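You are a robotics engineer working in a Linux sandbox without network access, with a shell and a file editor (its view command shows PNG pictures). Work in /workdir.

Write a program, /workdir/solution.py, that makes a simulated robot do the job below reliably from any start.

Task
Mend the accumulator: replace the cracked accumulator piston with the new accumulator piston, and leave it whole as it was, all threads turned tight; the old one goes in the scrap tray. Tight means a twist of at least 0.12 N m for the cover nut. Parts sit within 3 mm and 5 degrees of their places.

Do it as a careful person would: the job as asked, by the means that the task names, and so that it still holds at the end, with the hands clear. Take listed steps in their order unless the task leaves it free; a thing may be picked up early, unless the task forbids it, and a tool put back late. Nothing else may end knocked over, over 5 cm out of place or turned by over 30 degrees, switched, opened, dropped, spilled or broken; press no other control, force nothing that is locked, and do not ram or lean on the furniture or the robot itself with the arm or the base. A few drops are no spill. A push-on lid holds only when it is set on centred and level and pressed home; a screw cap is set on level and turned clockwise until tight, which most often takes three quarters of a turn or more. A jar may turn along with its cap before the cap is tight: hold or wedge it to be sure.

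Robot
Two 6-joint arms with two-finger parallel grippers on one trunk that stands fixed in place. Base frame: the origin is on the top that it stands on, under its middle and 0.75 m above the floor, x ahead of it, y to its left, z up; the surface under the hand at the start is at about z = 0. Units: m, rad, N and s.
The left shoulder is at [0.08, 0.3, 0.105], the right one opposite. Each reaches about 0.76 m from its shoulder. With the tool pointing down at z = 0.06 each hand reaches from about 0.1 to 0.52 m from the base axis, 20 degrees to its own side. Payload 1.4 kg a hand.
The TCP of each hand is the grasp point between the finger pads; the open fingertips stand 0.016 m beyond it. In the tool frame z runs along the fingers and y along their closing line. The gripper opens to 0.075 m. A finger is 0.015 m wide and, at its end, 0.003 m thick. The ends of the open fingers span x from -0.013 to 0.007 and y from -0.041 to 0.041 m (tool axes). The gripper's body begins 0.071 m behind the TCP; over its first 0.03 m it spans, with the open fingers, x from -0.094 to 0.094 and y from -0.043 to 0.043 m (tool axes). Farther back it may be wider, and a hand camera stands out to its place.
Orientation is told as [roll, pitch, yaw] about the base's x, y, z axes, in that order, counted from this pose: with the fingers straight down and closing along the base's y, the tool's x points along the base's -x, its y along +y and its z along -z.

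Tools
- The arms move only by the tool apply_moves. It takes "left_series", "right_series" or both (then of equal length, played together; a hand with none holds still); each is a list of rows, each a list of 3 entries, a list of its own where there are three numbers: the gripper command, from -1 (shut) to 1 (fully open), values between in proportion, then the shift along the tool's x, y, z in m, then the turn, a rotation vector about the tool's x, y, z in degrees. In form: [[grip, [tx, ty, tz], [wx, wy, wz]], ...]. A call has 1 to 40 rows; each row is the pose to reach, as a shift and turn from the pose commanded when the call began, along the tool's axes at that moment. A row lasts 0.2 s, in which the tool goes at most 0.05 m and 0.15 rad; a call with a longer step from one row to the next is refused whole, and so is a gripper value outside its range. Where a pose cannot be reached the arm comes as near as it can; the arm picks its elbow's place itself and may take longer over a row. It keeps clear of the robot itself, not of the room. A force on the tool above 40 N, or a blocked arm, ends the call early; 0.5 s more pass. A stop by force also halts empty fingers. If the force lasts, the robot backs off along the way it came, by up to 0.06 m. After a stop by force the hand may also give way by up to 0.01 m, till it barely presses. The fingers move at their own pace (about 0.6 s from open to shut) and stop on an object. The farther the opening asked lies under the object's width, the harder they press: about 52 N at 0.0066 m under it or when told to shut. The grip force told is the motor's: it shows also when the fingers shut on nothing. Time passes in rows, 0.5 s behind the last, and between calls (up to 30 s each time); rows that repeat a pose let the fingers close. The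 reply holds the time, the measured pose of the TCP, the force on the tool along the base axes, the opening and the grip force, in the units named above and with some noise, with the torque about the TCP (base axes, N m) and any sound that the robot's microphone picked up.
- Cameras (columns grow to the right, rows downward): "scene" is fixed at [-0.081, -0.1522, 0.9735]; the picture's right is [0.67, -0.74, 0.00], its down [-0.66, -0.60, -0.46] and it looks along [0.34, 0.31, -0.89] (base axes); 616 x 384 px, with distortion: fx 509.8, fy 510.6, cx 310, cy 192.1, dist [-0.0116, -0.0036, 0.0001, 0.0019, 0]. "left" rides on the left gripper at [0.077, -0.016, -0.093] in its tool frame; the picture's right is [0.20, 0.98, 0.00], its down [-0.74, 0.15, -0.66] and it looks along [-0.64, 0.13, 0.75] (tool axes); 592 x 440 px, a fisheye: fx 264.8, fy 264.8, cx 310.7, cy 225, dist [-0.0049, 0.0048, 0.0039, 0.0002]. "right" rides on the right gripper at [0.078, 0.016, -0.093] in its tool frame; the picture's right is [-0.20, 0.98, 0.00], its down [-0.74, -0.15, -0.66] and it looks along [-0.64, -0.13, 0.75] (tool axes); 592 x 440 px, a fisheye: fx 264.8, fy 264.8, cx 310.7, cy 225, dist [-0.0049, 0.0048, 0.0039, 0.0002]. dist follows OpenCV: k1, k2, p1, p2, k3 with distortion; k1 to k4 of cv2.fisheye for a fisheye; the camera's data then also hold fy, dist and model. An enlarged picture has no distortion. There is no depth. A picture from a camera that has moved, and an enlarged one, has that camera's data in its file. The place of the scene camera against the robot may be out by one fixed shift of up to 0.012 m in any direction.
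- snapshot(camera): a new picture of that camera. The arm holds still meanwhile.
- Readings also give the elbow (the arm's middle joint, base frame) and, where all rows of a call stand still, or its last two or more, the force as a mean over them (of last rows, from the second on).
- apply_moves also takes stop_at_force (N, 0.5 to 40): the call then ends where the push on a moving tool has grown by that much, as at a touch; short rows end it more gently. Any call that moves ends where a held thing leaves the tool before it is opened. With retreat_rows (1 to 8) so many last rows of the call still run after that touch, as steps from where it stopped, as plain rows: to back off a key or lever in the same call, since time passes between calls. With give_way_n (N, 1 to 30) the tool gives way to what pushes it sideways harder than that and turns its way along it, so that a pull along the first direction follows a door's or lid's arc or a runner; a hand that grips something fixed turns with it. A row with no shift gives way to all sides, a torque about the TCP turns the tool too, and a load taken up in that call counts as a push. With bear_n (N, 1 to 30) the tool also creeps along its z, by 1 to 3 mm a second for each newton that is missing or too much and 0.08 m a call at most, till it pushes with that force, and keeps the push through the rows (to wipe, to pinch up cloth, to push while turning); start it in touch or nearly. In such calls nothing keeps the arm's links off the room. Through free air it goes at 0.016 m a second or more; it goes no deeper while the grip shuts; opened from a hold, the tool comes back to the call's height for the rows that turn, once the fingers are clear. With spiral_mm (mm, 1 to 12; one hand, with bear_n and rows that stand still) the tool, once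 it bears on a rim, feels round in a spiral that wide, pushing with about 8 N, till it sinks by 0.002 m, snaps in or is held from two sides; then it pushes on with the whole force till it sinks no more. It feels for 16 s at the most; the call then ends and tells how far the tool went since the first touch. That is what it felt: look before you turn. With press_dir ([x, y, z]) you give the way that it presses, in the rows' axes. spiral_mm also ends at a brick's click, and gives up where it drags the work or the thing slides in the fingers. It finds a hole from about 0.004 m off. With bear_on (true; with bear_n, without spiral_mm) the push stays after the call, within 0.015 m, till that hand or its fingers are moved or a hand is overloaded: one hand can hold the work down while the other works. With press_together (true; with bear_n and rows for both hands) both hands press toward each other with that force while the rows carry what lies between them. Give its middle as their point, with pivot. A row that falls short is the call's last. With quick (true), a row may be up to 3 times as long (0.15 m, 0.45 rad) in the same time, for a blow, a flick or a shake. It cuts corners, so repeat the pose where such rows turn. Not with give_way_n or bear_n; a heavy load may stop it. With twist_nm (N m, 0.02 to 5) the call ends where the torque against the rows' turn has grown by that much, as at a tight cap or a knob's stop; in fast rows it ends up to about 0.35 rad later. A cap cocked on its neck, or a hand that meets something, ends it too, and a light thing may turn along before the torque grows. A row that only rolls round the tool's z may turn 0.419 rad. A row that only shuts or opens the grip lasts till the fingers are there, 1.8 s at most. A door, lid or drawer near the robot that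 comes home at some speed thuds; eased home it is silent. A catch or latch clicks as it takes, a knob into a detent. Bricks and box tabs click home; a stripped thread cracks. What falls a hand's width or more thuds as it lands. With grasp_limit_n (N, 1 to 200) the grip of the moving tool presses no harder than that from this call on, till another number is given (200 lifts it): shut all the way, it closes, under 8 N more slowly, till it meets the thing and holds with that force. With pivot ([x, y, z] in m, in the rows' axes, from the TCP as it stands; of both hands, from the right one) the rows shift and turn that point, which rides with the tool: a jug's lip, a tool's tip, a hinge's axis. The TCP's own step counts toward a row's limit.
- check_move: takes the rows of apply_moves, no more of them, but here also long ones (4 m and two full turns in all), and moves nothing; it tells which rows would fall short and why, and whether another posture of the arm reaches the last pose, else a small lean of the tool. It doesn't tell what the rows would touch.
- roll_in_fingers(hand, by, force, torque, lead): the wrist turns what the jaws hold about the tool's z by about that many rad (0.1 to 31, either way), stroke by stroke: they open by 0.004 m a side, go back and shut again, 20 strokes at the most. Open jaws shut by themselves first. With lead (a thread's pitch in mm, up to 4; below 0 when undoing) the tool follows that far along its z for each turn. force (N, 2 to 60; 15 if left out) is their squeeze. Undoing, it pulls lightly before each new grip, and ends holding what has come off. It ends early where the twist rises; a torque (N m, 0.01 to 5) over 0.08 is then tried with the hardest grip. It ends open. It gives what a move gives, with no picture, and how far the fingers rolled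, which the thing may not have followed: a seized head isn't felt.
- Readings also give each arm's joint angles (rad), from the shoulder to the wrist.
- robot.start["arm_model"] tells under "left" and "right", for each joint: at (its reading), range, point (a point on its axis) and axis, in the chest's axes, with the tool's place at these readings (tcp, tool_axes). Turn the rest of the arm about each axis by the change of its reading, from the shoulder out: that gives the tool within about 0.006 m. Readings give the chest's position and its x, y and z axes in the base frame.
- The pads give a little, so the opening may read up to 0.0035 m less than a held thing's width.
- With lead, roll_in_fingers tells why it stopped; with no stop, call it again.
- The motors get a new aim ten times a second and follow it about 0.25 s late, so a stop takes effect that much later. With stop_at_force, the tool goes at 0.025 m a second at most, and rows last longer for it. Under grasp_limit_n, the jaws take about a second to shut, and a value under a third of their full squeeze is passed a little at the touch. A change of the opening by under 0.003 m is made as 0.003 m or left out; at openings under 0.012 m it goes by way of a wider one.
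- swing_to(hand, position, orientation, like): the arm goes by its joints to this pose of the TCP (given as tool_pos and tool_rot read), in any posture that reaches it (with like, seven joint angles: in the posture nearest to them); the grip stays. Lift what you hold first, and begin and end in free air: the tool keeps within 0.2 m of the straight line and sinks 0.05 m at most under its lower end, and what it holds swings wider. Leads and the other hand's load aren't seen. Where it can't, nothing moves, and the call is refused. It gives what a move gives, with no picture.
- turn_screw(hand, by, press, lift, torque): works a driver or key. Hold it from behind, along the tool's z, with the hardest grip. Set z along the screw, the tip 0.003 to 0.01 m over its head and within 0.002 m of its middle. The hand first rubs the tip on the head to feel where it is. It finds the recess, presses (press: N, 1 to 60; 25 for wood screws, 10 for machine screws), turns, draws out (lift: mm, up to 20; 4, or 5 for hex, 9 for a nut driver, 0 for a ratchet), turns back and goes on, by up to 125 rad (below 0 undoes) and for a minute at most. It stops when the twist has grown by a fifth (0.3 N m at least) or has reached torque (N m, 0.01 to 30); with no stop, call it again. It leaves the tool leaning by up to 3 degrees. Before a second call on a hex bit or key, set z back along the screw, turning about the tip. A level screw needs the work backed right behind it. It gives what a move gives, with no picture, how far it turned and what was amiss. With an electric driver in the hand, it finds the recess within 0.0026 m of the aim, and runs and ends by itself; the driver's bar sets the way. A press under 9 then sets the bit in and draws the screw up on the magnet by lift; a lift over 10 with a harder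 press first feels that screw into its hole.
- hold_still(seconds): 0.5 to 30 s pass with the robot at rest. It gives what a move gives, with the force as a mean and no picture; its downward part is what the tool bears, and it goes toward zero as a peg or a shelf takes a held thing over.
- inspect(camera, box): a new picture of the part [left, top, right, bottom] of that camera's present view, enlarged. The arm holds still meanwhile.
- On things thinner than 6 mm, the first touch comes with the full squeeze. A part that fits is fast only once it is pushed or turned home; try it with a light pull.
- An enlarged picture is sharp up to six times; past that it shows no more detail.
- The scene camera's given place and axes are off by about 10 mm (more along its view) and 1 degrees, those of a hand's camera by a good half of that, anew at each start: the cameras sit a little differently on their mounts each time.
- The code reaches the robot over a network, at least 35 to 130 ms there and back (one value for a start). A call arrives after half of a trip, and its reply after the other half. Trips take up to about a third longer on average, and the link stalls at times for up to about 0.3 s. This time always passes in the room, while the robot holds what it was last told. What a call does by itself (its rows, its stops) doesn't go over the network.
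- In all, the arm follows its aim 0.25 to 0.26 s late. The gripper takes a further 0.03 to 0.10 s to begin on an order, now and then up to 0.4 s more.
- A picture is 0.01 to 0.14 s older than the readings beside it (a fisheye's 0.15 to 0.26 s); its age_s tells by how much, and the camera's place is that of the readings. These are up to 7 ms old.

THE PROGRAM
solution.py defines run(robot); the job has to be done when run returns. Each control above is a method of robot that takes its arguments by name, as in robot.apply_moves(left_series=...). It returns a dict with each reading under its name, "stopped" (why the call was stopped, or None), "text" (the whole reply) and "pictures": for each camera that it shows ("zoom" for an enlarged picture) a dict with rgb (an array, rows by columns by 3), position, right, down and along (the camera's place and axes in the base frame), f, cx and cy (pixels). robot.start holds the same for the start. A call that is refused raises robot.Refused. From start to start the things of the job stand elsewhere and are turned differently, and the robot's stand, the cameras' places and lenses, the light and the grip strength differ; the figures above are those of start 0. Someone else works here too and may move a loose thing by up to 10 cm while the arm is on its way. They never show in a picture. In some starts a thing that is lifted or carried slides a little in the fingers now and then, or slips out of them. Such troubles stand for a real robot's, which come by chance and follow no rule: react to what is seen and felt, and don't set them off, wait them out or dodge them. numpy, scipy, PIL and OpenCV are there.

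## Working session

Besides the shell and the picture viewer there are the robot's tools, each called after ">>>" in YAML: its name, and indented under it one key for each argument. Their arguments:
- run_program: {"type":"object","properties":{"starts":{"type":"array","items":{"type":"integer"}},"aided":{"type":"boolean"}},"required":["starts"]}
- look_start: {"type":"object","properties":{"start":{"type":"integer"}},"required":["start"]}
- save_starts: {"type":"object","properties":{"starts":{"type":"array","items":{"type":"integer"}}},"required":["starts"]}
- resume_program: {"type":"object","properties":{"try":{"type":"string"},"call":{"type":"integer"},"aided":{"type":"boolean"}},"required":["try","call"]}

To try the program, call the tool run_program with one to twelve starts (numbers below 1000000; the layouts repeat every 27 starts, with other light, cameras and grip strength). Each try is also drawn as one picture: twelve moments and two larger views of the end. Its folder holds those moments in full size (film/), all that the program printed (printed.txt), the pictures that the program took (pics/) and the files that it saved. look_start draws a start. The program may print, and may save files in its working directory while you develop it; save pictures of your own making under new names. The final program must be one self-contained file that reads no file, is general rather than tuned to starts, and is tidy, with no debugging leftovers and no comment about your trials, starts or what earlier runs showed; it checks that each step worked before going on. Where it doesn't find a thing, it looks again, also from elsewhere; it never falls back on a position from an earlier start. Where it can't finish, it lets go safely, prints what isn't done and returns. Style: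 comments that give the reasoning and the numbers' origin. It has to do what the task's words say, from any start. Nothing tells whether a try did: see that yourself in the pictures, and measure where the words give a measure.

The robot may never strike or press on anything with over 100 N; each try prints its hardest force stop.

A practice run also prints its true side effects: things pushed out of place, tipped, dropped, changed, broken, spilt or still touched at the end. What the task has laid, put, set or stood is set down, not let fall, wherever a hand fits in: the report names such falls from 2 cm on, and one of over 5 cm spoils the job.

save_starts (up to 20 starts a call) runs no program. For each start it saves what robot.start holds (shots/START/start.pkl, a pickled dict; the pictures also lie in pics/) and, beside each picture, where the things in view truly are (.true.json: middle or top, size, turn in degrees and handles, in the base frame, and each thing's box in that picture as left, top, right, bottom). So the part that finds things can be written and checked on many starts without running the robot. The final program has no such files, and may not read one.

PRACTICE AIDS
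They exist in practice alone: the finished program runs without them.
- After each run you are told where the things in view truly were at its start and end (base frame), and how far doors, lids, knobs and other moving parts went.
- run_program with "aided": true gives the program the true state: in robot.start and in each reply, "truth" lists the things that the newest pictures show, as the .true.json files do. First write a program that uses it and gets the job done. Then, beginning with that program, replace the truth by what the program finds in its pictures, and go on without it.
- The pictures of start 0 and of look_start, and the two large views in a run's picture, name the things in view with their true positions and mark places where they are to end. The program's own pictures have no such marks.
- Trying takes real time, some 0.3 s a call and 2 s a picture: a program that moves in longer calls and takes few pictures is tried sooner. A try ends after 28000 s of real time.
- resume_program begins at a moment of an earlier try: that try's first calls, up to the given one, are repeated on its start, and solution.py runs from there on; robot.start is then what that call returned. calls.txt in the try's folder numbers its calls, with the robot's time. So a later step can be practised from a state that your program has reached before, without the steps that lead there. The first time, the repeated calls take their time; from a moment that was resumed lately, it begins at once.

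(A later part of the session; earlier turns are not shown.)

```bash
cd /workdir && cat src/c_vision.py
```

```text
# ---------------------------------------------------------------- finding outlines in pictures


class View:
    """A picture with its gradients. pose is the camera's; blockers (shape, pose) hide what is behind."""

    def __init__(self, picture, pose=None):
        self.rgb, self.f = picture["rgb"], picture["f"]
        self.centre, self.size = np.array([picture["cx"], picture["cy"]]), np.array(self.rgb.shape[1::-1])
        self.pose, self.blockers = camera_pose(picture) if pose is None else pose, []
        self.maps = {}
        self.smooth = cv2.GaussianBlur(self.rgb.astype(np.float32), (0, 0), 0.8)
        # Contrast is taken against the local brightness, so that edges in shadow count alike.
        level = 32 * (cv2.blur(self.smooth.mean(2), (31, 31))[..., None] + 25)
        self.gx, self.gy = cv2.Scharr(self.smooth, -1, 1, 0) / level, cv2.Scharr(self.smooth, -1, 0, 1) / level

    def pixel(self, points):
        p = (points - self.pose[:3, 3]) @ self.pose[:3, :3]
        return self.f * p[..., :2] / np.maximum(p[..., 2:], 1e-3) + self.centre

    def shows(self, points, grow=0.0006):
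        uv = self.pixel(points)
        seen = (uv > 3).all(-1) & (uv < self.size - 4).all(-1)
        for shape, T in self.blockers:
            seen &= ~shape.hides(put(inv(T), self.pose[:3, 3]), put(inv(T), points), grow)
        return seen

    def outline(self, shape, T):
        """The edge points (the shape's own frame) that face the camera, their pixels and normals."""
        points, tangents = shape.edges(put(inv(T), self.pose[:3, 3]))
        uv = self.pixel(put(T, points))
        return points, uv, unit(self.pixel(put(T, points + 1e-4 * tangents)) - uv)[:, ::-1] * [1, -1]

    def colours(self):
        """Brightness, redness and yellowness against the table's grey, which takes out light and cast."""
        grey = self.smooth.mean(2)
        level = np.percentile(grey, 40)             # the table is the commonest thing, and a dark one
        table = np.median(self.smooth[np.abs(grey - level) <= 0.2 * level], axis=0)
        r, g, b = np.moveaxis((self.smooth + 4) / (table + 4), 2, 0)
        return (r + g + b) / 3, (r - g) / (r + g + b), (g - b) / (r + g + b)

    def edge_maps(self, slack):
        """For eight directions, how surely such an edge passes within slack pixels."""
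        if slack in self.maps:
            return list(self.maps[slack])
        maps, disc = self.maps.setdefault(slack, []), cv2.getStructuringElement(cv2.MORPH_ELLIPSE, (2 * round(slack) + 1,) * 2)
        for angle in np.arange(8) * np.pi / 8:
            c, s = float(np.cos(angle)), float(np.sin(angle))
            across, along = self.gx * c + self.gy * s, self.gy * c - self.gx * s
            edge = np.maximum(np.sqrt((across ** 2).mean(2)) - 2 * np.sqrt((along ** 2).mean(2)), 0) ** 2
            maps.append(cv2.GaussianBlur(cv2.dilate(edge / (edge + 0.025 ** 2), disc), (0, 0), 0.7 * slack))
        return list(maps)


def camera_pose(picture):
    U, _, V = np.linalg.svd(np.array([picture["right"], picture["down"], picture["along"]]).T)
    return frame(U @ V, picture["position"])


def sample(image, uv):
    return cv2.remap(image, uv.astype(np.float32), None, cv2.INTER_LINEAR, borderMode=cv2.BORDER_REPLICATE)


def above(value, limit, softness):
    return np.clip(0.5 + (value - limit) / (2 * softness), 0, 1)


# How well a pixel's brightness, redness and yellowness suit each material (0 to 1).
def grey(light, red, yellow):
    return above(0.06, np.hypot(red, yellow), 0.025)


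def bare(light, red, yellow):
    return grey(light, red, yellow) * above(2.0, light, 0.25)


def white(light, red, yellow):
    return grey(light, red, yellow) * above(light, 1.35, 0.2)


def brass(light, red, yellow):
    return above(yellow, 0.07, 0.03) * above(yellow, 0.8 * red, 0.03)


def brown(light, red, yellow):
    return above(red + yellow, 0.07, 0.03) * above(0.3, red, 0.05)


def scarlet(light, red, yellow):
    return above(red, 0.15, 0.06) * above(0.07, yellow, 0.04)


def rate(view, shape, poses, shifts, pitch, tint=None, alone=True):
    """How much the picture looks like the shape (0 to 1), for each of the poses and each shift.

    The outline has to lie on edges. With a tint, the inside must also have that colour, and round a
    thing that stands alone there must be bare table, which rules out the leaflet's prints of it.
    """
    middle = poses[0][:3, 3] + shifts.mean(0)
    distance = np.linalg.norm(middle - view.pose[:3, 3])
    maps = view.edge_maps(max(1.0, round(pitch * view.f / distance) / 2))
    if tint:
        colours = view.colours()
        maps += [tint(*colours), bare(*colours)]
    # What is hidden or outside the picture speaks neither for nor against.
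    u, v = np.meshgrid(*(np.arange(4, n, 8) for n in view.size))
    rays = np.c_[(np.c_[u.ravel(), v.ravel()] - view.centre) / view.f, np.ones(u.size)] @ view.pose[:3, :3].T
    reach = (put(poses[0], shape.middle)[2] - view.pose[2, 3]) / np.minimum(rays[:, 2:], -0.05)
    seen = view.shows(view.pose[:3, 3] + rays * np.abs(reach), 0.001).reshape(u.shape)
    seen = cv2.resize(seen.astype(np.uint8), tuple(view.size), interpolation=cv2.INTER_NEAREST)
    maps = np.pad(np.where(seen, np.array(maps), 0.25), ((0, 0), (1, 1), (1, 1)), constant_values=0.25)

    scores = np.zeros((len(poses), len(shifts)))
    # Which edges show is worked out once for all the shifts within about 13 degrees of view.
    cells = np.unique(np.round((shifts - shifts.mean(0)) / (0.23 * distance)), axis=0, return_inverse=True)[1].ravel()
    for cell in range(cells.max() + 1):
        some = shifts[cells == cell]

        def mean(layer, points):
            uv = np.clip(view.pixel(points + some[:, None]) + 1.5, 0, view.size + 1).astype(int)
            return maps[layer, uv[..., 1], uv[..., 0]].mean(1) if len(points) else 0.0

        for k, T in enumerate(poses):
            there = frame(p=some.mean(0)) @ T
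            points, _, normal = view.outline(shape, there)
            few = slice(None, None, 1 + len(points) // 150)
            sector = np.round(np.arctan2(normal[:, 1], normal[:, 0]) / np.pi * 8).astype(int) % 8
            score = mean(sector[few], put(T, points[few]))
            if tint:
                spokes, eye = points[few][::2] - shape.middle, put(inv(there), view.pose[:3, 3])
                rim = shape.middle + 1.1 * spokes + 0.003 * unit(spokes)
                rim = rim[~shape.hides(eye, eye + 2 * (rim - eye), 0.0015)]
                score = score * np.minimum(mean(8, put(T, shape.middle + 0.75 * spokes)) / 0.6, 1)
                score = score * (np.minimum(mean(9, put(T, rim)) / 0.6, 1) if alone else 1)
            scores[k, cells == cell] = score
    return scores


def peaks(view, uv, normal, reach, keep=5):
    """Along each normal, the offsets (px) and strengths of the strongest edges within reach."""
    offsets, along = np.arange(-reach, reach + 1.0), normal[:, ::-1] * [1, -1]
    slope = 0
    for k in (-1.5, 0, 1.5):
        at = uv[:, None] + offsets[None, :, None] * normal[:, None] + k * along[:, None]
        slope = slope + (sample(view.gx, at) * normal[:, None, :1] + sample(view.gy, at) * normal[:, None, 1:]) / 3
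    edge = np.sqrt((slope ** 2).mean(2))
    left, mid, right = edge[:, :-2], edge[:, 1:-1], edge[:, 2:]
    top = np.where((mid > left) & (mid >= right), mid, 0)
    best = np.argsort(-top, 1)[:, :keep]
    vertex = (0.5 * (left - right) / np.minimum(left - 2 * mid + right, -1e-9)).clip(-0.5, 0.5)
    return offsets[1:-1][best] + np.take_along_axis(vertex, best, 1), np.take_along_axis(top, best, 1)


def pull(offsets, strengths, now, width):
    """Where the nearby edges draw each point to, and how surely (0 to 1)."""
    weight = strengths / (strengths + 0.03) * np.exp(-0.5 * ((offsets - now[:, None]) / width) ** 2)
    total = weight.sum(1)
    return (weight * offsets).sum(1) / (total + 1e-9), total / (total + 0.1)


def fit(terms, T, sigma, first=None, widths=(5, 3.5, 2.5, 1.5, 1, 0.7)):
    """Moves a pose T till the outlines of terms (view, shape) lie on edges.

    sigma says how far it may go (shifts and turns in the shape's own axes), first is a better guess
    to begin from, and the catch narrows through widths (px). Gives the pose and the share of the
    outline that lies on a clear edge.
    """
    sigma, x = np.array(sigma), np.zeros(6) if first is None else gap(inv(T) @ first)
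    for width in widths:
        marks = []
        for view, shape in terms:
            outline = view.outline(shape, T @ step(x))
            seen = view.shows(put(T @ step(x), outline[0]))
            if seen.sum() < 12:
                return T, 0.0
            marks.append((view, *(part[seen] for part in outline)))
        found = [peaks(view, uv, normal, int(3 * width + 3)) for view, _, uv, normal in marks]
        offsets, strengths = (np.concatenate(part) for part in zip(*found))

        def moved(x):
            at = T @ step(x)
            return np.concatenate([((view.pixel(put(at, points)) - uv) * normal).sum(1)
                                   for view, points, uv, normal in marks])

        J = np.array([(moved(x + 1e-6 * e) - moved(x)) / 1e-6 for e in np.eye(6)]).T
        for _ in range(8):
            now = moved(x)
            aim, weight = pull(offsets, strengths, now, width)
            weight = weight / (2 * width + 1) ** 2
            x = x + np.linalg.solve(J.T @ (J * weight[:, None]) + np.diag(sigma ** -2),
                                    J.T @ (weight * (aim - now)) - x / sigma ** 2)
    near = np.abs(offsets - moved(x)[:, None]) < 1.5
    return T @ step(x), ((strengths * near).max(1) > 0.025).mean()


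def search(view, shape, poses, shifts, pitch, sigma, tint=None, alone=True, tries=3):
    """The best of all poses and shifts, fitted: its pose and its rating."""
    scores = rate(view, shape, poses, shifts, pitch, tint, alone)
    found = []
    for _ in range(tries):
        k, n = np.unravel_index(scores.argmax(), scores.shape)
        T, _ = fit([(view, shape)], frame(p=shifts[n]) @ poses[k], sigma)
        found.append((T, rate(view, shape, [T], np.zeros((1, 3)), 0.001, tint, alone)[0, 0]))
        alike = [np.linalg.norm(gap(inv(poses[k]) @ P)[3:]) < 0.25 for P in poses]
        scores[np.ix_(alike, np.linalg.norm(shifts - shifts[n], axis=1) < 2.5 * pitch)] = 0
    return max(found, key=lambda result: result[1])
```

```bash
cd /workdir && cat src/d_arm.py
```

```text
# ---------------------------------------------------------------- one arm

JOINTS = [0, 1, 3, 4, 5, 6]             # the readings' third joint is a fixed one
# Friction holds each joint till its aim lies this far off (rad; measured by reversing each joint).
STICK = np.array([0.006, 0.020, 0.012, 0.012, 0.0125, 0.012])
FULL = 0.075                            # the gripper's opening


def read_tool(reply, side):
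    return frame(Rot.from_euler("xyz", reply[side + "_tool_rot"]).as_matrix() @ DOWN, reply[side + "_tool_pos"])


class Chain:
    """An arm's kinematics, from the robot's own model of it."""

    def __init__(self, start, side):
        model = start["arm_model"][side]
        chest = frame(np.array(start["chest axes"]).T, start["chest position"])
        self.rest, self.range = np.array(model["at"])[JOINTS], np.array(model["range"])[JOINTS].T
        self.points = put(chest, np.array(model["point"])[JOINTS])
        self.axes = unit(np.array(model["axis"])[JOINTS]) @ chest[:3, :3].T
        U, _, V = np.linalg.svd(np.array(model["tool_axes"]).T)
        self.home, self.base = chest @ frame(U @ V, model["tcp"]), self.points[0, :2]

    def links(self, q):
        """The tool's pose, with the point and the axis of each joint."""
        T, points, axes = np.eye(4), [], []
        turns = Rot.from_rotvec(self.axes * (q - self.rest)[:, None]).as_matrix()
        for p, a, R in zip(self.points, self.axes, turns):
            points.append(put(T, p))
            axes.append(T[:3, :3] @ a)
            T = T @ frame(R, p - R @ p)
        return T @ self.home, np.array(points), np.array(axes)

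    def tool(self, q):
        return self.links(q)[0]

    def joints(self, T, q):
        """The joint angles near q that give the pose T, limits aside; None if there are none."""
        for _ in range(25):
            now, points, axes = self.links(q)
            miss = np.r_[T[:3, 3] - now[:3, 3], Rot.from_matrix(T[:3, :3] @ now[:3, :3].T).as_rotvec()]
            if np.abs(miss).max() < 1e-5:
                return q
            J = np.c_[np.cross(axes, now[:3, 3] - points), axes].T
            change = np.linalg.solve(J.T @ J + 1e-7 * np.eye(6), J.T @ miss)
            q = q + change * min(1, 0.4 / np.abs(change).max())
        return None

    def bearing(self, p):
        return np.arctan2(p[1] - self.base[1], p[0] - self.base[0])

    def span(self, p):
        return np.linalg.norm(p[:2] - self.base)

    def polar(self, T):
        """Bearing, distance, height, lean (two parts) and roll: paths run straight in these."""
        b = self.bearing(T[:3, 3])
        R = turn(0, 0, -b) @ T[:3, :3] @ DOWN
        lean = unit(np.array([-R[1, 2], R[0, 2]])) * np.arccos(min(1, R[2, 2]))
        return np.r_[b, self.span(T[:3, 3]), T[2, 3], lean, yaw_of(frame(turn(*-lean, 0) @ R))]

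    def cartesian(self, u):
        return frame(turn(0, 0, u[0]) @ turn(u[3], u[4], 0) @ turn(0, 0, u[5]) @ DOWN,
                     np.r_[self.base + u[1] * np.array([np.cos(u[0]), np.sin(u[0])]), u[2]])


class Hand:
    """Moves one arm to true poses.

    The joints truly stand at their readings plus an offset, which is learnt from pictures of the
    bolted-down accumulator. Each aim is put ahead of the wanted angle by the joint's friction and
    by its sag under load, which is learnt from where it comes to rest.
    """

    def __init__(self, robot, side):
        self.robot, self.side, self.chain = robot, side, Chain(robot.start, side)
        self.offset, self.sag = np.zeros(6), np.zeros(6)
        self._read(robot.start)
        self.aim, self.opening, self.adrift = self.chain.tool(self.q), self.width, False
        self.lens = robot.start["pictures"][side]
        self.mount = inv(read_tool(robot.start, side)) @ camera_pose(self.lens)

    def _read(self, reply):
        self.reply = reply
        self.q = self.chain.joints(read_tool(reply, self.side), np.array(reply[self.side + "_joint angles"])[JOINTS])
        self.width = reply[self.side + "_grip_width"]

    @property
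    def pose(self):
        return self.chain.tool(self.q + self.offset)

    def _joints(self, u):
        """The readings for a polar pose, or None where the wrist's pitch or the elbow forbids it."""
        guess = self.chain.rest.copy()
        guess[[0, 5]] = self.chain.axes[0, 2] * u[[0, 5]] * [1, -1]        # the two arms are mirrored
        q = self.chain.joints(self.chain.cartesian(u), guess)
        if q is not None:
            q = q - self.offset
            # Room is left for the friction's lead, and the elbow stays clear of being stretched.
            if q[3] < self.chain.range[1, 3] - 0.03 and q[2] > 0.3:
                return q
        return None

    def _solve(self, u):
        """Far out and high up the fingers cannot point down: leans them outward as little as will do."""
        q, low, high = self._joints(u), 0.0, 0.9
        for _ in range(0 if q is not None else 8):
            lean = (low + high) / 2
            found = self._joints(u - [0, 0, 0, 0, lean, 0])
            q, low, high = (q, lean, high) if found is None else (found, low, lean)
        if q is None:
            raise Stuck("a place is out of the arm's reach")
        return q

    def _rows(self, poses):
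        grip = float(np.clip(2 * self.opening / FULL - 1, -1, 1))
        rows, last = [], np.zeros(3)
        for T in poses:
            d = gap(inv(self.aim) @ T)
            other = d[3:] - 2 * np.pi * unit(d[3:])         # the same turn, past half a circle
            last = other if np.linalg.norm(other - last) < np.linalg.norm(d[3:] - last) else d[3:]
            rows.append([grip, d[:3].tolist(), np.degrees(last).tolist()])
        return {self.side + "_series": rows}

    def _send(self, aims, **options):
        """Plays poses as rows, split to a row's limits (0.05 m, 0.15 rad; thrice that if quick)."""
        limit = np.array([0.045, 0.135]) * (3 if options.get("quick") else 1)
        poses = []
        for A, B in zip([self.aim] + aims, aims):
            d = gap(inv(A) @ B)
            n = max(1, int(np.ceil((np.linalg.norm(d.reshape(2, 3), axis=1) / limit).max())))
            poses += [A @ step(d * (k + 1) / n) for k in range(n)]
        for k in range(0, len(poses), 40):
            self._read(self.robot.apply_moves(**self._rows(poses[k:k + 40]), **options))
            self.aim = poses[k:k + 40][-1]
            if self.reply["stopped"] or "out of reach" in self.reply["text"]:
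                self.aim, self.adrift = self.chain.tool(self.q), True
                return False
        return True

    def settle(self):
        """Rows count from the commanded pose, which a stop leaves known only roughly: sets it anew."""
        if self.adrift:
            q = np.clip(self.q + self.sag, *(self.chain.range + [[0.004], [-0.004]]))
            aim = self.chain.tool(q)
            self._read(self.robot.swing_to(hand=self.side, position=aim[:3, 3].tolist(), like=np.insert(q, 2, 0).tolist(),
                                           orientation=Rot.from_matrix(aim[:3, :3] @ DOWN).as_euler("xyz").tolist()))
            self.aim, self.adrift = aim, False

    def _path(self, goals, pace, swing):
        """The readings along a way through goals, at most pace (m) and swing (rad) apart."""
        way = [self.chain.polar(self.pose)]
        for goal in goals:
            a, b = way[-1], self.chain.polar(goal)
            d = b - a
            length = np.linalg.norm(d[:3] * [max(a[1], b[1]), 1, 1])
            n = int(np.ceil(max(length / pace, (abs(d[0] + d[5]) + 2 * np.linalg.norm(d[3:5])) / swing, 1e-6)))
            way += [a + d * (k + 1) / n for k in range(n)] + [b]    # the repeat keeps the corner
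        return np.array([self.q] + [self._solve(u) for u in way[1:]])

    def holds(self, T):
        """Whether the arm takes that pose just as it is, with no lean added."""
        return self._joints(self.chain.polar(T)) is not None

    def can(self, *goals):
        """Whether the way through the goals is in reach and clear of the robot itself."""
        try:
            q = self._path(goals, 0.05, 0.3)[1:]
        except Stuck:
            return False
        if ((q < self.chain.range[0]) | (q > self.chain.range[1])).any():
            return False
        rows = self._rows([self.chain.tool(a) for a in q[::-1 - len(q) // 40][::-1]])
        return "every row is in reach" in self.robot.check_move(**rows)["text"]

    def move(self, *goals, pace=0.03, swing=0.25, free=True, **options):
        """Goes through the goals; free says that nothing is touched. False if it was stopped."""
        q = self._path(goals, pace, swing)
        way = np.clip(np.diff(q, axis=0) / 0.0005, -1, 1)
        for k in range(1, len(way)):
            if not way[k].any():
                way[k] = way[k - 1]
        aims = np.clip(q[1:] + self.sag + way * STICK, *(self.chain.range + [[0.004], [-0.004]]))
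        if swing > 0.135:
            options["quick"] = True
        done = self._send([self.chain.tool(a) for a in aims], **options)
        if done and free:
            left, went = q[-1] - self.q, way[-1] * (self.q - q[max(0, len(q) - 8)]) > 0.003
            # A joint that moved shows its sag; one that stuck is urged on a little.
            self.sag += np.where(went, 0.6 * (aims[-1] - self.q - way[-1] * STICK - self.sag),
                                 0.5 * left.clip(-0.004, 0.004) * (way[-1] * left > 0))
        return done

    def reach(self, goal, tolerance=0.0007, tries=3, **options):
        """Moves, and makes up for what the readings say is missing."""
        for _ in range(tries):
            if not self.move(goal, **options):
                return False
            if np.linalg.norm((goal - self.pose)[:3, 3] * [1, 1, 0.6]) < tolerance:
                break
        return True

    def grip(self, opening):
        if opening != self.opening:
            self.opening = opening
            self._send([self.aim])

    def twist(self, angle):
        """Rolls the aim on, clockwise as seen from above, and holds it there for a steady reading."""
        self._send([self.aim @ flat(0, 0, 0, angle)] * 3)

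    def correct(self, change):
        """Takes in that the hand truly lies at change @ pose."""
        self.offset = self.chain.joints(change @ self.pose, self.q + self.offset) - self.q

    def look(self, at, radius):
        """An enlarged picture of the space within radius of a point, by the fisheye's law."""
        d = put(inv(self.pose @ self.mount), at)
        uv = self.lens["f"] * np.arctan2(np.linalg.norm(d[:2]), d[2]) * unit(d[:2]) + [self.lens["cx"], self.lens["cy"]]
        half, size = self.lens["f"] * np.arcsin(min(radius / np.linalg.norm(d), 0.6)), self.lens["rgb"].shape[1::-1]
        uv = np.clip(uv, half / 2, size - half / 2)
        part = np.clip([uv - half, uv + half], 0, size).astype(int).ravel().tolist()
        return View(self.robot.inspect(camera=self.side, box=part)["pictures"]["zoom"], self.pose @ self.mount)

    def calibrate(self):
        """The camera's given place is up to 20 mm off; the fingers that it sees tell where it is."""
        terms = []
        for opening in (FULL, 0.040, 0.014):
            self.grip(opening)
            view = self.look(put(self.pose, (-0.004, 0, -0.006)), 0.05)
            view.pose = self.mount
            terms.append((view, make_fingers(self.width)))
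        shifts = lattice([0.028] * 3, 0.0014)
        scores = sum(rate(view, shape, [np.eye(4)], shifts, 0.0014)[0] for view, shape in terms)
        tool, match = fit(terms, np.eye(4), [0.008] * 3 + [0.006] * 3, frame(p=shifts[scores.argmax()]))
        say("calibrate %.2f" % match, mm(tool))  #D
        if match > 0.8:
            self.mount = inv(tool) @ self.mount
        return match > 0.8


class Stuck(Exception):
    """The job cannot go on; the text says why."""
```

```bash
cd /workdir && cat src/e_bench.py
```

```text
# ---------------------------------------------------------------- the things, and where they are

TRAVEL = 0.098          # what moves about stays this high: 16 mm over the accumulator's top
TIP = 0.016             # the fingertips stand this far beyond the TCP
# How far a fit may move a thing from its guess: shifts (m), tilts and turn (rad).
STANDING = (0.005, 0.005, 0.003, 0.015, 0.015, 0.15)
SIGHTED = (0.005, 0.005, 0.005, 0.02, 0.02, 0.02)
GRIPPED = (0.0015, 0.0015, 0.003, 0.03, 0.03, 0.08)
SEATED = (0.0006, 0.0006, 0.002, 0.01, 0.01, 0.15)
SEEN = 0.45             # things rate 0.6 to 0.95, look-alikes and bare table under 0.3


class Thing:
    """A loose thing. It looks the same after a turn by period (0 if it is round).

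    It is taken with the TCP grip above its foot, from that opening, and then reads width. seat is
    its place in the accumulator's frame. pose is where it was last seen, None if never.
    """

    def __init__(self, name, shape, tint, period, grip=0.0, opening=0.0, width=(0, 0), seat=None):
        self.name, self.shape, self.tint, self.period = name, shape, tint, period
        self.grip, self.opening, self.width, self.seat = grip, opening, width, seat
        self.pose, self.fitted = None, seat is not None

    def turns(self, T):
        """T and its turns, so close that the outline moves by little more than a search's pitch."""
        n = int(np.ceil(self.period * self.shape.radius / (1.5 * self.pitch)))
        return [T @ flat(0, 0, 0, wrap(k * self.period / n, self.period)) for k in range(n)] or [T]

    @property
    def pitch(self):
        return max(0.0015, 0.08 * self.shape.radius)


class Bench:
    """What is known of the work place, and the looks that keep it true.

    The accumulator is bolted down, so its pose (base) fixes the frame of all other poses.
    """

    def __init__(self, robot):
        self.robot, self.hand, self.base = robot, None, None
        # The grips leave the fingertips 3 to 4 mm above whatever lies round each fitted part. The
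        # widths are the parts' own, less up to 3.5 mm for the pads; a nut may be held by its flange.
        self.nuts = [Thing("cover nut", NUT, brass, np.pi / 3, 0.0195, 0.028, (0.0115, 0.0195),
                           flat(*c, DECK)) for c in circle(STUD_R, 3)]
        self.cover = Thing("cover", COVER, grey, THIRD, 0.027, 0.056, (0.034, 0.040), flat(0, 0, SEAT))
        self.spring = Thing("spring", SPRING, brass, 0, 0.028, 0.044, (0.020, 0.026), flat(0, 0, SPRING_Z))
        self.old, self.new = (Thing(name + " piston", PISTON, tint, 0, 0.043, 0.040, (0.012, 0.0175), flat(0, 0, PISTON_Z))
                              for name, tint in (("cracked", brown), ("new", white)))
        self.new.fitted = False
        self.tray = Thing("scrap tray", TRAY, scarlet, np.pi)
        self.things = self.nuts + [self.cover, self.spring, self.old, self.new, self.tray]
        self.load, self.held = None, None       # the thing in the fingers, and its pose in the tool's frame
        self.cells = lattice((0.3, 0.6, 0), 0.005) + (0.3, 0, 0)
        self.bare = np.zeros(len(self.cells), bool)

    @property
    def body(self):
        return CLOSED_BODY if self.cover.fitted else OPEN_BODY

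    def solids(self, *but):
        """Shape and pose of all that stands about, save the things named."""
        found = [] if self.body in but else [(self.body, self.base)]
        return found + [(t.shape, t.pose) for t in self.things if t.pose is not None and t is not self.load
                        and t not in but and not (t is self.cover and t.fitted)]

    def dress(self, view, *but):
        """Tells a hand camera's view where it is and what stands in its way."""
        pose = self.hand.pose
        view.pose, view.blockers = pose @ self.hand.mount, self.solids(*but) + [(make_fingers(self.hand.width), pose)]
        if self.load and self.load not in but:
            view.blockers.append((self.load.shape, pose @ self.held))
        return view

    def overview(self):
        """Finds accumulator, tray and new piston with the scene camera; False without the first."""
        view = View(self.robot.snapshot(camera="scene")["pictures"]["scene"])
        area, level = (0.27, 0.42, 0), (0.005, 0.005, 0.002, 0.003, 0.003, 0.1)
        turns = [flat(0.28, 0, 0, yaw) for yaw in np.arange(60) * np.pi / 30]
        found, rating = search(view, CLOSED_BODY, turns, lattice((0.2, 0.36, 0), 0.005), 0.005, level, tries=4)
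        say("scene acc %.2f" % rating, mm(found))  #D
        if rating < 0.55:
            return False
        self.move_base(flat(*found[:2, 3], 0, yaw_of(found)))
        view.blockers = [(CLOSED_BODY, self.base)]
        for thing, pitch in ((self.tray, 0.006), (self.new, 0.003)):
            found, rating = search(view, thing.shape, thing.turns(flat(0.28, 0)), lattice(area, pitch), pitch, level, thing.tint)
            say("scene", thing.name, "%.2f" % rating, mm(found))  #D
            if rating > 0.2:        # even a half-hidden thing tells where the hand should look first
                thing.pose = flat(*found[:2, 3], 0, yaw_of(found))
        return True

    def move_base(self, base):
        for thing in self.things:
            if thing.fitted:
                thing.pose = base @ thing.seat
            elif thing.pose is not None:
                thing.pose = base @ inv(self.base) @ thing.pose
        self.base = base

    def anchor(self):
        """First sight of the accumulator from the hand, which may be 3 cm and some degrees off.

        Both the scene camera (by about 12 mm and 1 degree) and the joints (0.03 rad) are to blame,
        so the difference is shared between them in that proportion.
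        """
        hand = self.hand
        view = self.dress(hand.look(put(self.base, (0, 0, 0.04)), 0.11), self.body, *self.nuts)
        turns = [self.base @ flat(0, 0, 0, yaw) for yaw in (-0.16, -0.08, 0, 0.08, 0.16)]
        seen, rating = search(view, self.body, turns, lattice((0.055, 0.055, 0.036), 0.004), 0.004,
                              (0.01, 0.01, 0.01, 0.06, 0.06, 0.06), tries=4)
        say("anchor %.2f" % rating, mm(inv(self.base) @ seen))  #D
        if rating < 0.5:
            return False
        from_tool = inv(hand.pose) @ seen

        def misfit(x):
            miss = gap(inv(self.base @ flat(x[6], x[7], 0, x[8])) @ hand.chain.tool(hand.q + x[:6]) @ from_tool)
            return np.r_[miss / ([0.0005] * 3 + [0.003] * 3), x / ([0.03] * 6 + [0.012, 0.012, 0.02])]

        x = least_squares(misfit, np.zeros(9), x_scale=0.01).x
        hand.offset = x[:6]
        self.move_base(self.base @ flat(x[6], x[7], 0, x[8]))
        say("   offsets", x.round(3), mm(self.base))  #D
        return True

    def sight(self):
        """Looks at the accumulator, and corrects by it where the hand is and how it holds its load."""
        for _ in range(2):
            view = self.dress(self.hand.look(put(self.base, (0, 0, 0.05)), 0.075), self.body)
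            for span, pitch, tries in ((0.005, 0.0025, 1), (0.027, 0.003, 3)):
                seen, rating = search(view, self.body, [self.base], lattice([span] * 3, pitch), pitch, SIGHTED, tries=tries)
                note("sight", rating, inv(self.base) @ seen)  #D
                if rating > 0.55:
                    self.hand.correct(self.base @ inv(seen))
                    if self.load:
                        self.measure(view)
                    return view
        raise Stuck("the accumulator cannot be made out")

    def measure(self, view):
        """Finds the load in the fingers anew: it may have slid, mostly along them."""
        pose, load = self.hand.pose, self.load
        shifts = lattice((0.003, 0, 0.009), 0.0015) @ pose[:3, :3].T
        seen, rating = search(self.dress(view, load), load.shape, [pose @ self.held], shifts, 0.0015, GRIPPED, tries=2)
        note("held " + load.name, rating, inv(pose) @ seen @ frame(DOWN))  #D
        if rating > 0.35:
            self.held = inv(pose) @ seen

    def at_seat(self, view, thing, rise=0.0):
        """Whether the picture shows a part at its seat, or up to rise above it; notes its pose if so."""
        guess = self.base @ raised(thing.seat, rise / 2)
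        tint = brass if thing.tint is brass else None
        seen, rating = search(self.dress(view, thing), thing.shape, thing.turns(guess) if tint else [guess],
                              lattice((0, 0, rise / 2 + 0.001), 0.001), 0.001, SEATED, tint, False, 2)
        note("seat " + thing.name, rating, inv(self.base @ thing.seat) @ seen)  #D
        off = gap(inv(guess) @ seen)
        if rating < SEEN or np.linalg.norm(off[:2]) > 0.003 or abs(off[2]) > rise / 2 + 0.0025:
            return False
        thing.pose = seen
        return True

    def spot(self, view, thing, around, spans):
        """Whether the picture shows a thing standing within one of the spans; notes its pose if so."""
        self.dress(view, thing)
        for span in spans:
            guess = flat(*around[:2], 0, 0 if thing.pose is None else yaw_of(thing.pose))
            if span < 0.03:
                guess = thing.pose
            seen, rating = search(view, thing.shape, thing.turns(guess), lattice((span, span, 0), thing.pitch),
                                  thing.pitch, STANDING, thing.tint)
            note("spot %s %.0f" % (thing.name, span * 1000), rating, seen)  #D
            if rating > SEEN:
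                thing.pose = seen
                return True
        return False

    def chart(self, view):
        """Notes which cells of the table a picture shows to be bare: its own grey, without edges."""
        near = np.linalg.norm(self.cells - view.pose[:3, 3], axis=1) < 0.36
        near[near] = self.dress(view).shows(self.cells[near], 0.004)
        edges = cv2.blur(np.sqrt((view.gx ** 2 + view.gy ** 2).mean(2)), (7, 7))
        uv = view.pixel(self.cells[near])[None]
        self.bare[near] = (sample(bare(*view.colours()), uv) > 0.5)[0] & (sample(edges, uv) < 0.035)[0]

    def room(self, thing, taken):
        """The best place to lay a part down, and how much table is left free round it there.

        It lies where the fingers can point straight down even after someone has moved it by 10 cm,
        and with 4.5 cm all round for the hand if that can be had; else as near as may be.
        """
        grid = self.bare.reshape(-1, np.count_nonzero(self.cells[:, 0] == self.cells[0, 0])).astype(np.uint8)
        grid = cv2.medianBlur(grid, 3)              # single cells are only stains
        free = cv2.distanceTransform(np.pad(grid, 1), cv2.DIST_L2, 5)[1:-1, 1:-1].ravel() * 0.005
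        for shape, T in self.solids(thing) + taken:
            tall = 0.015 * (shape is self.body)
            gaps = np.linalg.norm(self.cells[:, :2] - T[:2, 3], axis=1) - shape.radius - tall
            free = np.minimum(free, shape.distance(put(inv(T), self.cells)) if shape is TRAY else gaps)
        spare = np.minimum(free - thing.shape.radius, 0.045)
        span = np.linalg.norm(self.cells[:, :2] - self.hand.chain.base, axis=1)
        cost = 0.03 * np.linalg.norm(self.cells - self.base[:3, 3], axis=1) + 0.3 * np.maximum(np.abs(span - 0.29) - 0.06, 0)
        best = np.where((span > 0.19) & (span < 0.42) & (self.cells[:, 0] > 0.13), spare - cost, -1).argmax()
        return flat(*self.cells[best, :2]), spare[best]

    def clearance(self, T, opening, *but):
        """How near the hand at T comes to what stands about."""
        points = put(T, hand_points(opening))
        return min(shape.distance(put(inv(at), points)).min() for shape, at in self.solids(*but))
```

```bash
cd /workdir && cat src/f_job.py
```

```text
# ---------------------------------------------------------------- the job

PITCH = 0.00125         # of the studs' thread
FREE = 0.067            # a nut's foot leaves the thread at this height, and still sits on the stud's plain tip
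TWIST = 0.25            # N m: twice what is asked, since the reading is good to only about 0.1 N m
WRIST = 6.2             # N m per rad that the wrist's roll lags its aim (measured against a tight nut)


class Slipped(Exception):
    """The load has left the fingers."""


class Job(Bench):
    """The steps of the repair, all with one arm."""

    def __init__(self, robot):
        super().__init__(robot)
        self.places = {}

    # ---- getting about

    def go(self, *goals, **options):
        """A move through free air that has to arrive, load and all."""
        arrived = self.hand.move(*goals, **options)
        self.check_load()
        if not arrived:
            raise Stuck("the arm was stopped on its way: " + (self.hand.reply["stopped"] or "out of reach"))

    def check_load(self):
        if self.load and self.hand.width < self.load.width[0] - 0.002:
            self.load.pose = flat(*self.hand.pose[:2, 3], 0, yaw_of(self.hand.pose @ self.held))
            self.load = None
            raise Slipped

    def height(self):
        """The TCP's height for travel."""
        return TRAVEL + (max(self.held[2, 3], TIP) if self.load else TIP)

    def route(self, goal):
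        """Up, over and down; nearer than 0.2 m to its foot the arm has no room to roll the hand."""
        chain, z = self.hand.chain, self.height()
        a, b = chain.polar(self.hand.pose), chain.polar(goal)
        top = [np.r_[u[:2], max(z, u[2]), u[3:]] for u in (a, b)]
        wide = [np.r_[u[0], 0.2, u[2:]] for u in top if u[1] < 0.2]
        return [chain.cartesian(u) for u in top[:1] + wide + top[1:]] + [goal]

    def travel(self, goal):
        way = self.route(goal)
        if self.hand.adrift:
            self.go(way[0], pace=0.015)
            self.hand.settle()
        self.go(*way)

    def retract(self, hand, bearing=0.5):
        """Draws an arm in, 0.2 m from its foot and 0.2 m up, and turns it away from the middle."""
        u = hand.chain.polar(hand.pose)
        z, away = max(0.2, u[2]), bearing * np.sign(hand.chain.base[1])
        hand.move(*(hand.chain.cartesian(np.r_[b, r, z, 0, 0, roll])
                    for b, r, roll in ((u[0], u[1], u[5]), (u[0], 0.2, 0), (away, 0.2, 0))))

    def vantage(self, p, z=0.135):
        """A pose over p, or as near as the arm goes with its fingers down; the camera looks ahead."""
        chain = self.hand.chain
        return chain.cartesian(np.r_[chain.bearing(p), np.clip(chain.span(p), 0.21, 0.44), max(z, self.height()), 0, 0, 0])

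    def fan(self, spans, first):
        """Points across the bench in front of the arm, those near first ahead."""
        chain = self.hand.chain
        points = [chain.cartesian(np.r_[b * np.sign(chain.base[1]), r, 0, 0, 0, 0])[:3, 3]
                  for r in spans for b in np.arange(-1.3, 1.1, 0.16 / r)]
        return sorted((p for p in points if p[0] < 0.42), key=lambda p: np.linalg.norm(p[:2] - first[:2]))

    # ---- finding things

    def survey(self):
        """Finds the accumulator, picks the arm for it, and plans where each part is laid down."""
        hands = [Hand(self.robot, side) for side in ("left", "right")]
        for bearing in (0.5, 1.0, 0.0, None):
            if self.overview():
                break
            if bearing is None:
                raise Stuck("the accumulator is not to be seen")
            for hand in hands:
                self.retract(hand, bearing)
        # The left arm has the free side of the bench, so it takes the job unless it is clearly farther.
        self.hand, idle = sorted(hands, key=lambda h: h.chain.span(self.base[:3, 3]) - 0.02 * (h.side == "left"))
        self.retract(idle)
        hand, centre = self.hand, self.base[:3, 3]
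        for p in [hand.pose[:3, 3]] + self.fan([0.26], centre):
            self.travel(self.vantage(p, 0.15))
            if hand.calibrate():
                break
        else:
            raise Stuck("the hand's camera does not make out the fingers")
        hand.grip(self.cover.opening)
        for roll in (0, 0.6, -0.6):
            self.travel(self.vantage(centre, 0.15) @ flat(0, 0, 0, roll))
            if self.anchor():
                break
        else:
            raise Stuck("the accumulator cannot be made out")
        self.travel(self.vantage(self.base[:3, 3], 0.125))
        self.sight()
        for p in self.fan([0.29], centre):
            if hand.can(*self.route(self.vantage(p, 0.15))):
                self.travel(self.vantage(p, 0.15))
                self.chart(hand.look(p, 0.15))
                if self.plan() > 0.04:
                    break
        if self.plan() < 0.015:
            raise Stuck("there is no room to lay the parts down")

    def plan(self):
        """Gives each part that comes off a place, the largest first; returns the least room."""
        self.places, least = {}, 1
        for thing in [self.cover, self.spring] + self.nuts:
            self.places[thing], spare = self.room(thing, [(t.shape, T) for t, T in self.places.items()])
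            least = min(least, spare)
        say("plan %.3f" % least, [(T[:2, 3] * 1000).round().tolist() for T in self.places.values()])  #D
        return least

    def find(self, thing):
        """Looks for a thing where it last was, then 12 cm round that, then all over the bench."""
        last = self.base[:3, 3] if thing.pose is None else thing.pose[:3, 3]
        points = self.fan([0.23, 0.38], last)
        for k, p in enumerate(points if thing.pose is None else [last] + points):
            goal = self.vantage(p)
            if self.hand.can(*self.route(goal)):
                self.travel(goal)
                view = self.hand.look(np.r_[p[:2], 0], 0.12 + 0.5 * thing.shape.radius)
                if self.spot(view, thing, p, (0.02, 0.12) if p is last else (0.12,)):
                    return
        raise Stuck(f"the {thing.name} is not to be found")

    # ---- taking things

    def stances(self, p, opening, thing, least=0.0, flats=None):
        """Poses for the hand at p that leave it room and are in reach, the most natural first.

        Far out the fingers have to lean. They lean about their closing line, so that they still
        lie flat against an upright part.
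        """
        bearing, options = self.hand.chain.bearing(p), []
        for lean in (0, 0.12, 0.24, 0.36, 0.48, 0.6):
            for roll in np.arange(-3, 4) * np.pi / 6:
                yaw = bearing + roll + (0 if flats is None else wrap(flats - bearing - roll, np.pi / 3))
                T = stance(p, yaw, lean)
                room = self.clearance(T, opening, thing)
                if lean >= least and room > 0.002 and self.hand.holds(raised(T, 0.012)):
                    options.append((abs(yaw - bearing) + 5 * lean + 200 * max(0.012 - room, 0), yaw, lean))
        for _, yaw, lean in sorted(options):
            if self.hand.can(*self.route(stance(p, yaw, lean))):
                return yaw, lean
        raise Stuck(f"the hand cannot get at the {thing.name}")

    def shut(self, thing):
        """Closes on a part; False, with the fingers open again, if the width is not the part's."""
        hand = self.hand
        hand.grip(0)
        say("   shut", thing.name, hand.width, hand.reply[hand.side + "_grip_force"])  #D
        if not thing.width[0] <= hand.width <= thing.width[1]:
            hand.grip(thing.opening)
            return False
        # The pads centre the part, and a turn that leaves it looking the same is of no account.
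        self.load, self.held = thing, inv(hand.pose) @ thing.pose
        self.held[1, 3] = 0
        return True

    def lift(self):
        """Draws the load straight up, slowly while it may still be in its guide."""
        start = self.hand.pose
        self.hand.move(raised(start, 0.03), pace=0.006, swing=0.1, free=False)
        self.load.fitted = False
        self.check_load()
        if self.hand.pose[2, 3] < start[2, 3] + 0.02:
            raise Stuck(f"the {self.load.name} does not come away")

    def take_out(self, thing, least=0.0):
        """Takes a part from its seat in the accumulator."""
        hand, thing.pose = self.hand, self.base @ thing.seat
        p = thing.pose[:3, 3] + (0, 0, thing.grip)
        hand.grip(thing.opening)
        bearing = hand.chain.bearing(p)
        for roll in (0, 0.5, -0.5, 1, -1):
            goal = stance(p, bearing + roll, least)
            if hand.can(*self.route(goal)):
                break
        self.travel(raised(goal, 0.025))
        for rise in (0.025, 0.004):
            hand.reach(raised(goal, rise), tries=2, pace=0.01)
            self.sight()
        hand.reach(goal, pace=0.01, tries=2)
        if not self.shut(thing):
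            raise Stuck(f"the {thing.name} is not where it belongs")
        self.lift()

    def pick_up(self, thing, least=0.0):
        """Takes a part from the table. It may be moved as the hand comes, so each look must agree with the last."""
        hand = self.hand
        for _ in range(5):
            opening = thing.opening + 0.008
            hand.grip(opening)
            self.find(thing)
            up = np.array([0, 0, thing.grip])
            yaw, lean = self.stances(thing.pose[:3, 3] + up, opening, thing, least,
                                     yaw_of(thing.pose) if thing in self.nuts else None)
            self.travel(stance(thing.pose[:3, 3] + up + (0, 0, 0.035), yaw, lean))
            for rise, allowed in ((0.035, 0.015), (0.008, 0.005)):
                before = thing.pose
                hand.reach(stance(before[:3, 3] + up + (0, 0, rise), yaw, lean), pace=0.012, tries=2)
                view = hand.look(put(before, thing.shape.middle), thing.shape.radius + 0.035)
                if not self.spot(view, thing, before[:3, 3], (allowed,)) or apart(before, thing.pose) > allowed:
                    break
                if thing in self.nuts:
                    yaw += wrap(yaw_of(thing.pose) - yaw, thing.period)
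            else:
                hand.reach(stance(thing.pose[:3, 3] + up, yaw, lean), pace=0.008, tries=2)
                if self.shut(thing):
                    return self.lift()
        raise Stuck(f"the {thing.name} cannot be picked up")

    # ---- putting things down

    def carrying(self, place, yaw):
        """The pose in which the hand faces yaw and has its load upright at a place."""
        level = flat(*place[:3, 3]) @ inv(self.held)
        return flat(*place[:3, 3], yaw - heading(level)) @ inv(self.held)

    def hold_over(self, place):
        """The most natural pose that holds the load at a place, with room for the hand."""
        bearing, options = self.hand.chain.bearing(place[:3, 3]), []
        for roll in np.arange(-3, 4) * np.pi / 6:
            T = self.carrying(place, bearing + roll)
            room = self.clearance(T, self.load.opening, self.tray)
            options.append((abs(roll) + 200 * max(0.012 - room, 0) + 2 * (not self.hand.holds(T)), roll, T))
        for _, _, T in sorted(options):
            if self.hand.can(*self.route(T)):
                return T
        raise Stuck(f"there is no way to bring the {self.load.name} to its place")

    def press(self, goal, beyond=0.005):
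        """Lowers the load to just beyond goal, and tells how far above that aim it came to rest.

        The arm gives about 2 N per mm, so this is a light touch that needs no force reading.
        """
        aim = raised(goal, -beyond)
        self.hand.move(aim, pace=0.004, swing=0.1, free=False)
        self.check_load()
        return self.hand.pose[2, 3] - aim[2, 3]

    def let_go(self):
        """Eases the push, opens, and rises clear of the part."""
        hand, thing = self.hand, self.load
        hand.move(hand.pose, free=False)
        thing.pose, self.load = hand.pose @ self.held, None
        hand.grip(thing.opening)
        self.go(raised(hand.pose, 0.03), pace=0.01)
        return thing

    def set_down(self, place):
        """Stands the load on the table or in the tray, feeling for the surface; True if it is seen there."""
        goal = self.hold_over(place)
        self.travel(raised(goal, 0.03))
        self.measure(self.hand.look(put(self.hand.pose @ self.held, self.load.shape.middle), self.load.shape.radius + 0.03))
        goal = self.carrying(place, heading(goal))
        self.go(raised(goal, 0.012), pace=0.01)
        for depth in (0.004, 0.009, 0.014, 0.019, 0.024):
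            short = self.press(goal, depth)
            say("   set down", depth, "short %.1f" % (short * 1000), self.hand.reply[self.hand.side + "_contact_force"])  #D
            if short > 0.003:
                break
        thing = self.let_go()
        view = self.hand.look(put(thing.pose, thing.shape.middle), thing.shape.radius + 0.04)
        return view

    def lay(self, thing):
        """Lays a part on its planned place, or on another if something has been put there since."""
        for _ in range(3):
            place = self.places[thing]
            self.travel(self.vantage(place[:3, 3]))
            self.chart(self.hand.look(place[:3, 3], 0.13))
            under = np.linalg.norm(self.cells - place[:3, 3], axis=1) < thing.shape.radius + 0.012
            say("   place bare %.2f" % self.bare[under].mean())  #D
            if self.bare[under].mean() > 0.93:
                break
            waiting = [(t.shape, T) for t, T in self.places.items() if t.fitted]
            self.places[thing], _ = self.room(thing, waiting)
        view = self.set_down(self.places[thing])
        self.spot(view, thing, thing.pose[:3, 3], (0.01,))

    def scrap(self, thing):
        """Stands a part in the middle of the tray."""
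        for _ in range(4):
            self.find(self.tray)
            before = self.tray.pose
            self.travel(raised(self.hold_over(raised(before, TRAY_FLOOR)), 0.06))
            view = self.hand.look(before[:3, 3], 0.1)
            if self.spot(view, self.tray, before[:3, 3], (0.02,)) and apart(before, self.tray.pose) < 0.012:
                self.set_down(raised(self.tray.pose, TRAY_FLOOR))
                return
        raise Stuck("the scrap tray does not stay put")

    def insert(self, thing, mouth, yaw=None):
        """Brings the load over its seat by sight, and lowers it past the mouth (a height) till it sits.

        Depth along the line of sight is the least sure, so after a miss it tries to both sides of that first.
        """
        hand, seat = self.hand, self.base @ thing.seat
        rest = FREE if thing in self.nuts else seat[2, 3]
        if yaw is None:
            yaw = heading(self.hold_over(raised(seat, mouth + 0.004 - seat[2, 3])))

        def goal(z, shift=(0, 0)):
            place = flat(*seat[:2, 3], z, yaw) @ flat(*shift)
            if thing is not self.cover:
                return self.carrying(place, yaw)
            options = [flat(*place[:3, 3], yaw_of(seat) + k * THIRD) @ inv(self.held) for k in range(3)]
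            return min(options, key=lambda T: abs(wrap(heading(T) - yaw)))

        self.travel(goal(TRAVEL))
        self.sight()
        for shift in np.array([(0, 0), (0, 0), (1, 0), (-1, 0), (0, 1), (0, -1), (2, 0), (-2, 0)]) * 0.0012:
            for _ in range(4):
                hand.reach(goal(mouth + 0.003, shift), tolerance=0.0005, tries=2, pace=0.008)
                self.check_load()
                self.sight()
                off = (hand.pose - goal(mouth + 0.003, shift))[:3, 3]
                say("   off", (off * 1000).round(1))  #D
                if np.linalg.norm(off[:2]) < 0.0006:
                    break
            self.press(goal(mouth, shift))
            foot = (hand.pose @ self.held)[2, 3]
            say("   entered to %.1f" % ((mouth - foot) * 1000), hand.reply[hand.side + "_contact_force"])  #D
            if foot < mouth - 0.0025:
                self.press(goal(rest), 0.003)
                self.sight()
                foot = (hand.pose @ self.held)[2, 3]
                say("   above its seat %.1f" % ((foot - rest) * 1000), hand.reply[hand.side + "_contact_force"])  #D
                if foot < rest + 0.0025:
                    return
            hand.move(raised(hand.pose, mouth + 0.003 - foot), pace=0.006, swing=0.1, free=False)
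        raise Stuck(f"the {thing.name} does not go into its place")

    def fit_part(self, thing, mouth):
        self.insert(thing, mouth)
        self.let_go()
        thing.fitted, thing.pose = True, self.base @ thing.seat
        view = self.sight()
        if thing is not self.cover and not self.at_seat(view, thing):
            say("NOT SEEN SEATED")  #D

    # ---- the nuts

    def window(self, nut, flats):
        """The two ends (yaws) of the longest stroke that the arm has at a stud, with the pads on flats."""
        p = put(self.base, nut.seat[:3, 3]) + (0, 0, nut.grip)
        bearing = self.hand.chain.bearing(p)
        for span in (np.pi, THIRD, np.pi / 3):
            centred = bearing - span / 2 + wrap(flats - bearing + span / 2, np.pi / 3)
            for first in centred + np.array([0, 1, -1, 2, -2]) * np.pi / 3:
                # The wrist rolls 2.06 rad either way; a few degrees off the flats do no harm.
                low = np.clip(first, bearing - 1.95, bearing + 1.95 - span)
                if abs(low - first) < 0.15 and self.hand.can(*self.route(stance(p, low)), stance(p, low + span)):
                    say("   window", np.degrees([low - bearing, span]).round())  #D
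                    return low, low + span
        raise Stuck("the hand has no room to turn a nut")

    def come_down_on(self, nut, yaw):
        """From just over a nut: sees how high it stands, and shuts on it."""
        hand = self.hand
        for _ in range(3):
            if self.at_seat(self.sight(), nut, FREE - DECK):
                p = np.r_[put(self.base, nut.seat[:3, 3])[:2], nut.pose[2, 3] + nut.grip]
                hand.move(stance(p, yaw), pace=0.008)
                if self.shut(nut):
                    return p
            self.go(stance(put(self.base, nut.seat[:3, 3]) + (0, 0, nut.grip + 0.018), yaw), pace=0.01)
        raise Stuck("a nut is not on its stud as it should be")

    def roll_back(self, nut, p, start, end):
        """Opens, and goes back for the next stroke high enough for the fingers to pass the cover's boss."""
        self.load = None
        self.hand.grip(nut.opening)
        if self.hand.adrift:
            self.travel(stance(p + (0, 0, 0.013), start))
        else:
            self.go(stance(p + (0, 0, 0.013), end), stance(p + (0, 0, 0.013), start), swing=0.33)

    def unscrew(self, nut):
        """Undoes a nut stroke by stroke, and ends holding it above its stud."""
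        hand = self.hand
        hand.grip(nut.opening)
        low, high = self.window(nut, yaw_of(nut.pose))
        self.travel(stance(nut.pose[:3, 3] + (0, 0, nut.grip + 0.013), low))
        rise = PITCH * (high - low) / (2 * np.pi)
        for _ in range(int(1.5 * (FREE - DECK) / rise)):
            p = self.come_down_on(nut, low)
            hand.move(stance(p + (0, 0, rise), high), swing=0.3, free=False)
            if nut.pose[2, 3] + rise > FREE - 0.002:
                # A pull of 5 mm is some 8 N: a nut still on the thread just holds the arm back.
                start = hand.pose
                hand.move(raised(start, 0.005), free=False)
                if hand.pose[2, 3] > start[2, 3] + 0.003:
                    return self.lift()
                hand.move(start, free=False)
            self.roll_back(nut, p, low, high)
        raise Stuck("a nut does not come off")

    def tight(self):
        """After a stop on torque: whether the nut stands a steady twist well over the 0.12 N m asked."""
        hand = self.hand
        for _ in range(4):
            # The wrist's own friction makes up as much as 0.12 N m of the reading.
            twist = hand.reply[hand.side + "_moment"][2]
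            say("   twist", twist)  #D
            if twist > 0.32:
                hand.twist(-twist / WRIST)
                return True
            hand.twist(np.clip((0.4 - twist) / WRIST, 0.02, 0.09))
        return False

    def screw_on(self, nut):
        """Sets the nut in the fingers on its stud and turns it down tight."""
        hand = self.hand
        low, high = self.window(nut, hand.chain.bearing(put(self.base, nut.seat[:3, 3])) + np.pi / 2)
        self.insert(nut, STUD_TOP, high)
        nut.fitted, nut.pose = True, hand.pose @ self.held
        drop = PITCH * (high - low) / (2 * np.pi)
        p = np.r_[put(self.base, nut.seat[:3, 3])[:2], hand.pose[2, 3] - 0.001]
        for _ in range(int(1.6 * (FREE - DECK) / drop)):
            # A fast stroke would run 0.35 rad past the stop, so the last ones are slow.
            close = nut.pose[2, 3] - drop < DECK + 0.0013
            ended = not hand.move(stance(p - (0, 0, drop), low), swing=0.13 if close else 0.3, free=False, twist_nm=TWIST)
            done = ended and nut.pose[2, 3] - drop < DECK + 0.002 and self.tight()
            self.roll_back(nut, p, high, low)
            if done:
                self.at_seat(self.sight(), nut, FREE - DECK)
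                return
            p = self.come_down_on(nut, high)
        raise Stuck("a nut does not turn tight")

    # ---- the whole

    def lean_for(self, p):
        """The least lean with which the arm stands a piston at p."""
        yaw, p = self.hand.chain.bearing(p), np.r_[p[:2], self.old.grip + 0.025]
        return next((lean for lean in (0, 0.12, 0.24, 0.36) if self.hand.holds(stance(p, yaw, lean))), 0.48)

    def shift(self, thing, put_away, least=0.0):
        """Takes a part from wherever it is and puts it away; begins anew if it slips from the fingers."""
        for _ in range(4):
            try:
                stage("take " + thing.name, self)  #D
                if not thing.fitted:
                    self.pick_up(thing, least)
                elif thing in self.nuts:
                    self.unscrew(thing)
                else:
                    self.take_out(thing, least)
                stage("put " + thing.name, self)  #D
                return put_away(thing)
            except Slipped:
                print(f"The {thing.name} slipped from the fingers; looking for it.")
                stage("slipped " + thing.name, self)  #D
                self.hand.grip(thing.opening)
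                self.travel(self.vantage(self.base[:3, 3], 0.125))
                thing.fitted = False
                view = self.sight()
                thing.fitted = self.at_seat(view, thing, (FREE - DECK) * (thing in self.nuts))
        raise Stuck(f"the {thing.name} keeps slipping")

    def steps(self):
        """The job's steps, each with its name."""
        yield "finding the accumulator", self.survey
        for nut in self.nuts:
            yield "undoing a cover nut", lambda nut=nut: self.shift(nut, self.lay)
        yield "taking off the cover", lambda: self.shift(self.cover, self.lay)
        yield "taking out the spring", lambda: self.shift(self.spring, self.lay)
        yield "scrapping the cracked piston", lambda: self.shift(
            self.old, self.scrap, 0 if self.tray.pose is None else self.lean_for(self.tray.pose[:3, 3]))
        yield "fitting the new piston", lambda: self.shift(self.new, lambda t: self.fit_part(t, SEAT))
        yield "fitting the spring", lambda: self.shift(self.spring, lambda t: self.fit_part(t, PISTON_Z + 0.044))
        yield "fitting the cover", lambda: self.shift(self.cover, lambda t: self.fit_part(t, STUD_TOP))
        for nut in self.nuts:
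            yield "tightening a cover nut", lambda nut=nut: self.shift(nut, self.screw_on)


def run(robot):
    job = Job(robot)
    steps = list(job.steps())
    for k, (name, action) in enumerate(steps):
        try:
            action()
        except (Stuck, robot.Refused) as trouble:
            print(f"Stopped while {name}: {trouble}. Not done:", "; ".join(name for name, _ in steps[k:]))
            break
    else:
        print("The accumulator is mended and the cracked piston is in the scrap tray.")
    if job.hand:
        job.retract(job.hand)
    stage("end", job)  #D
```

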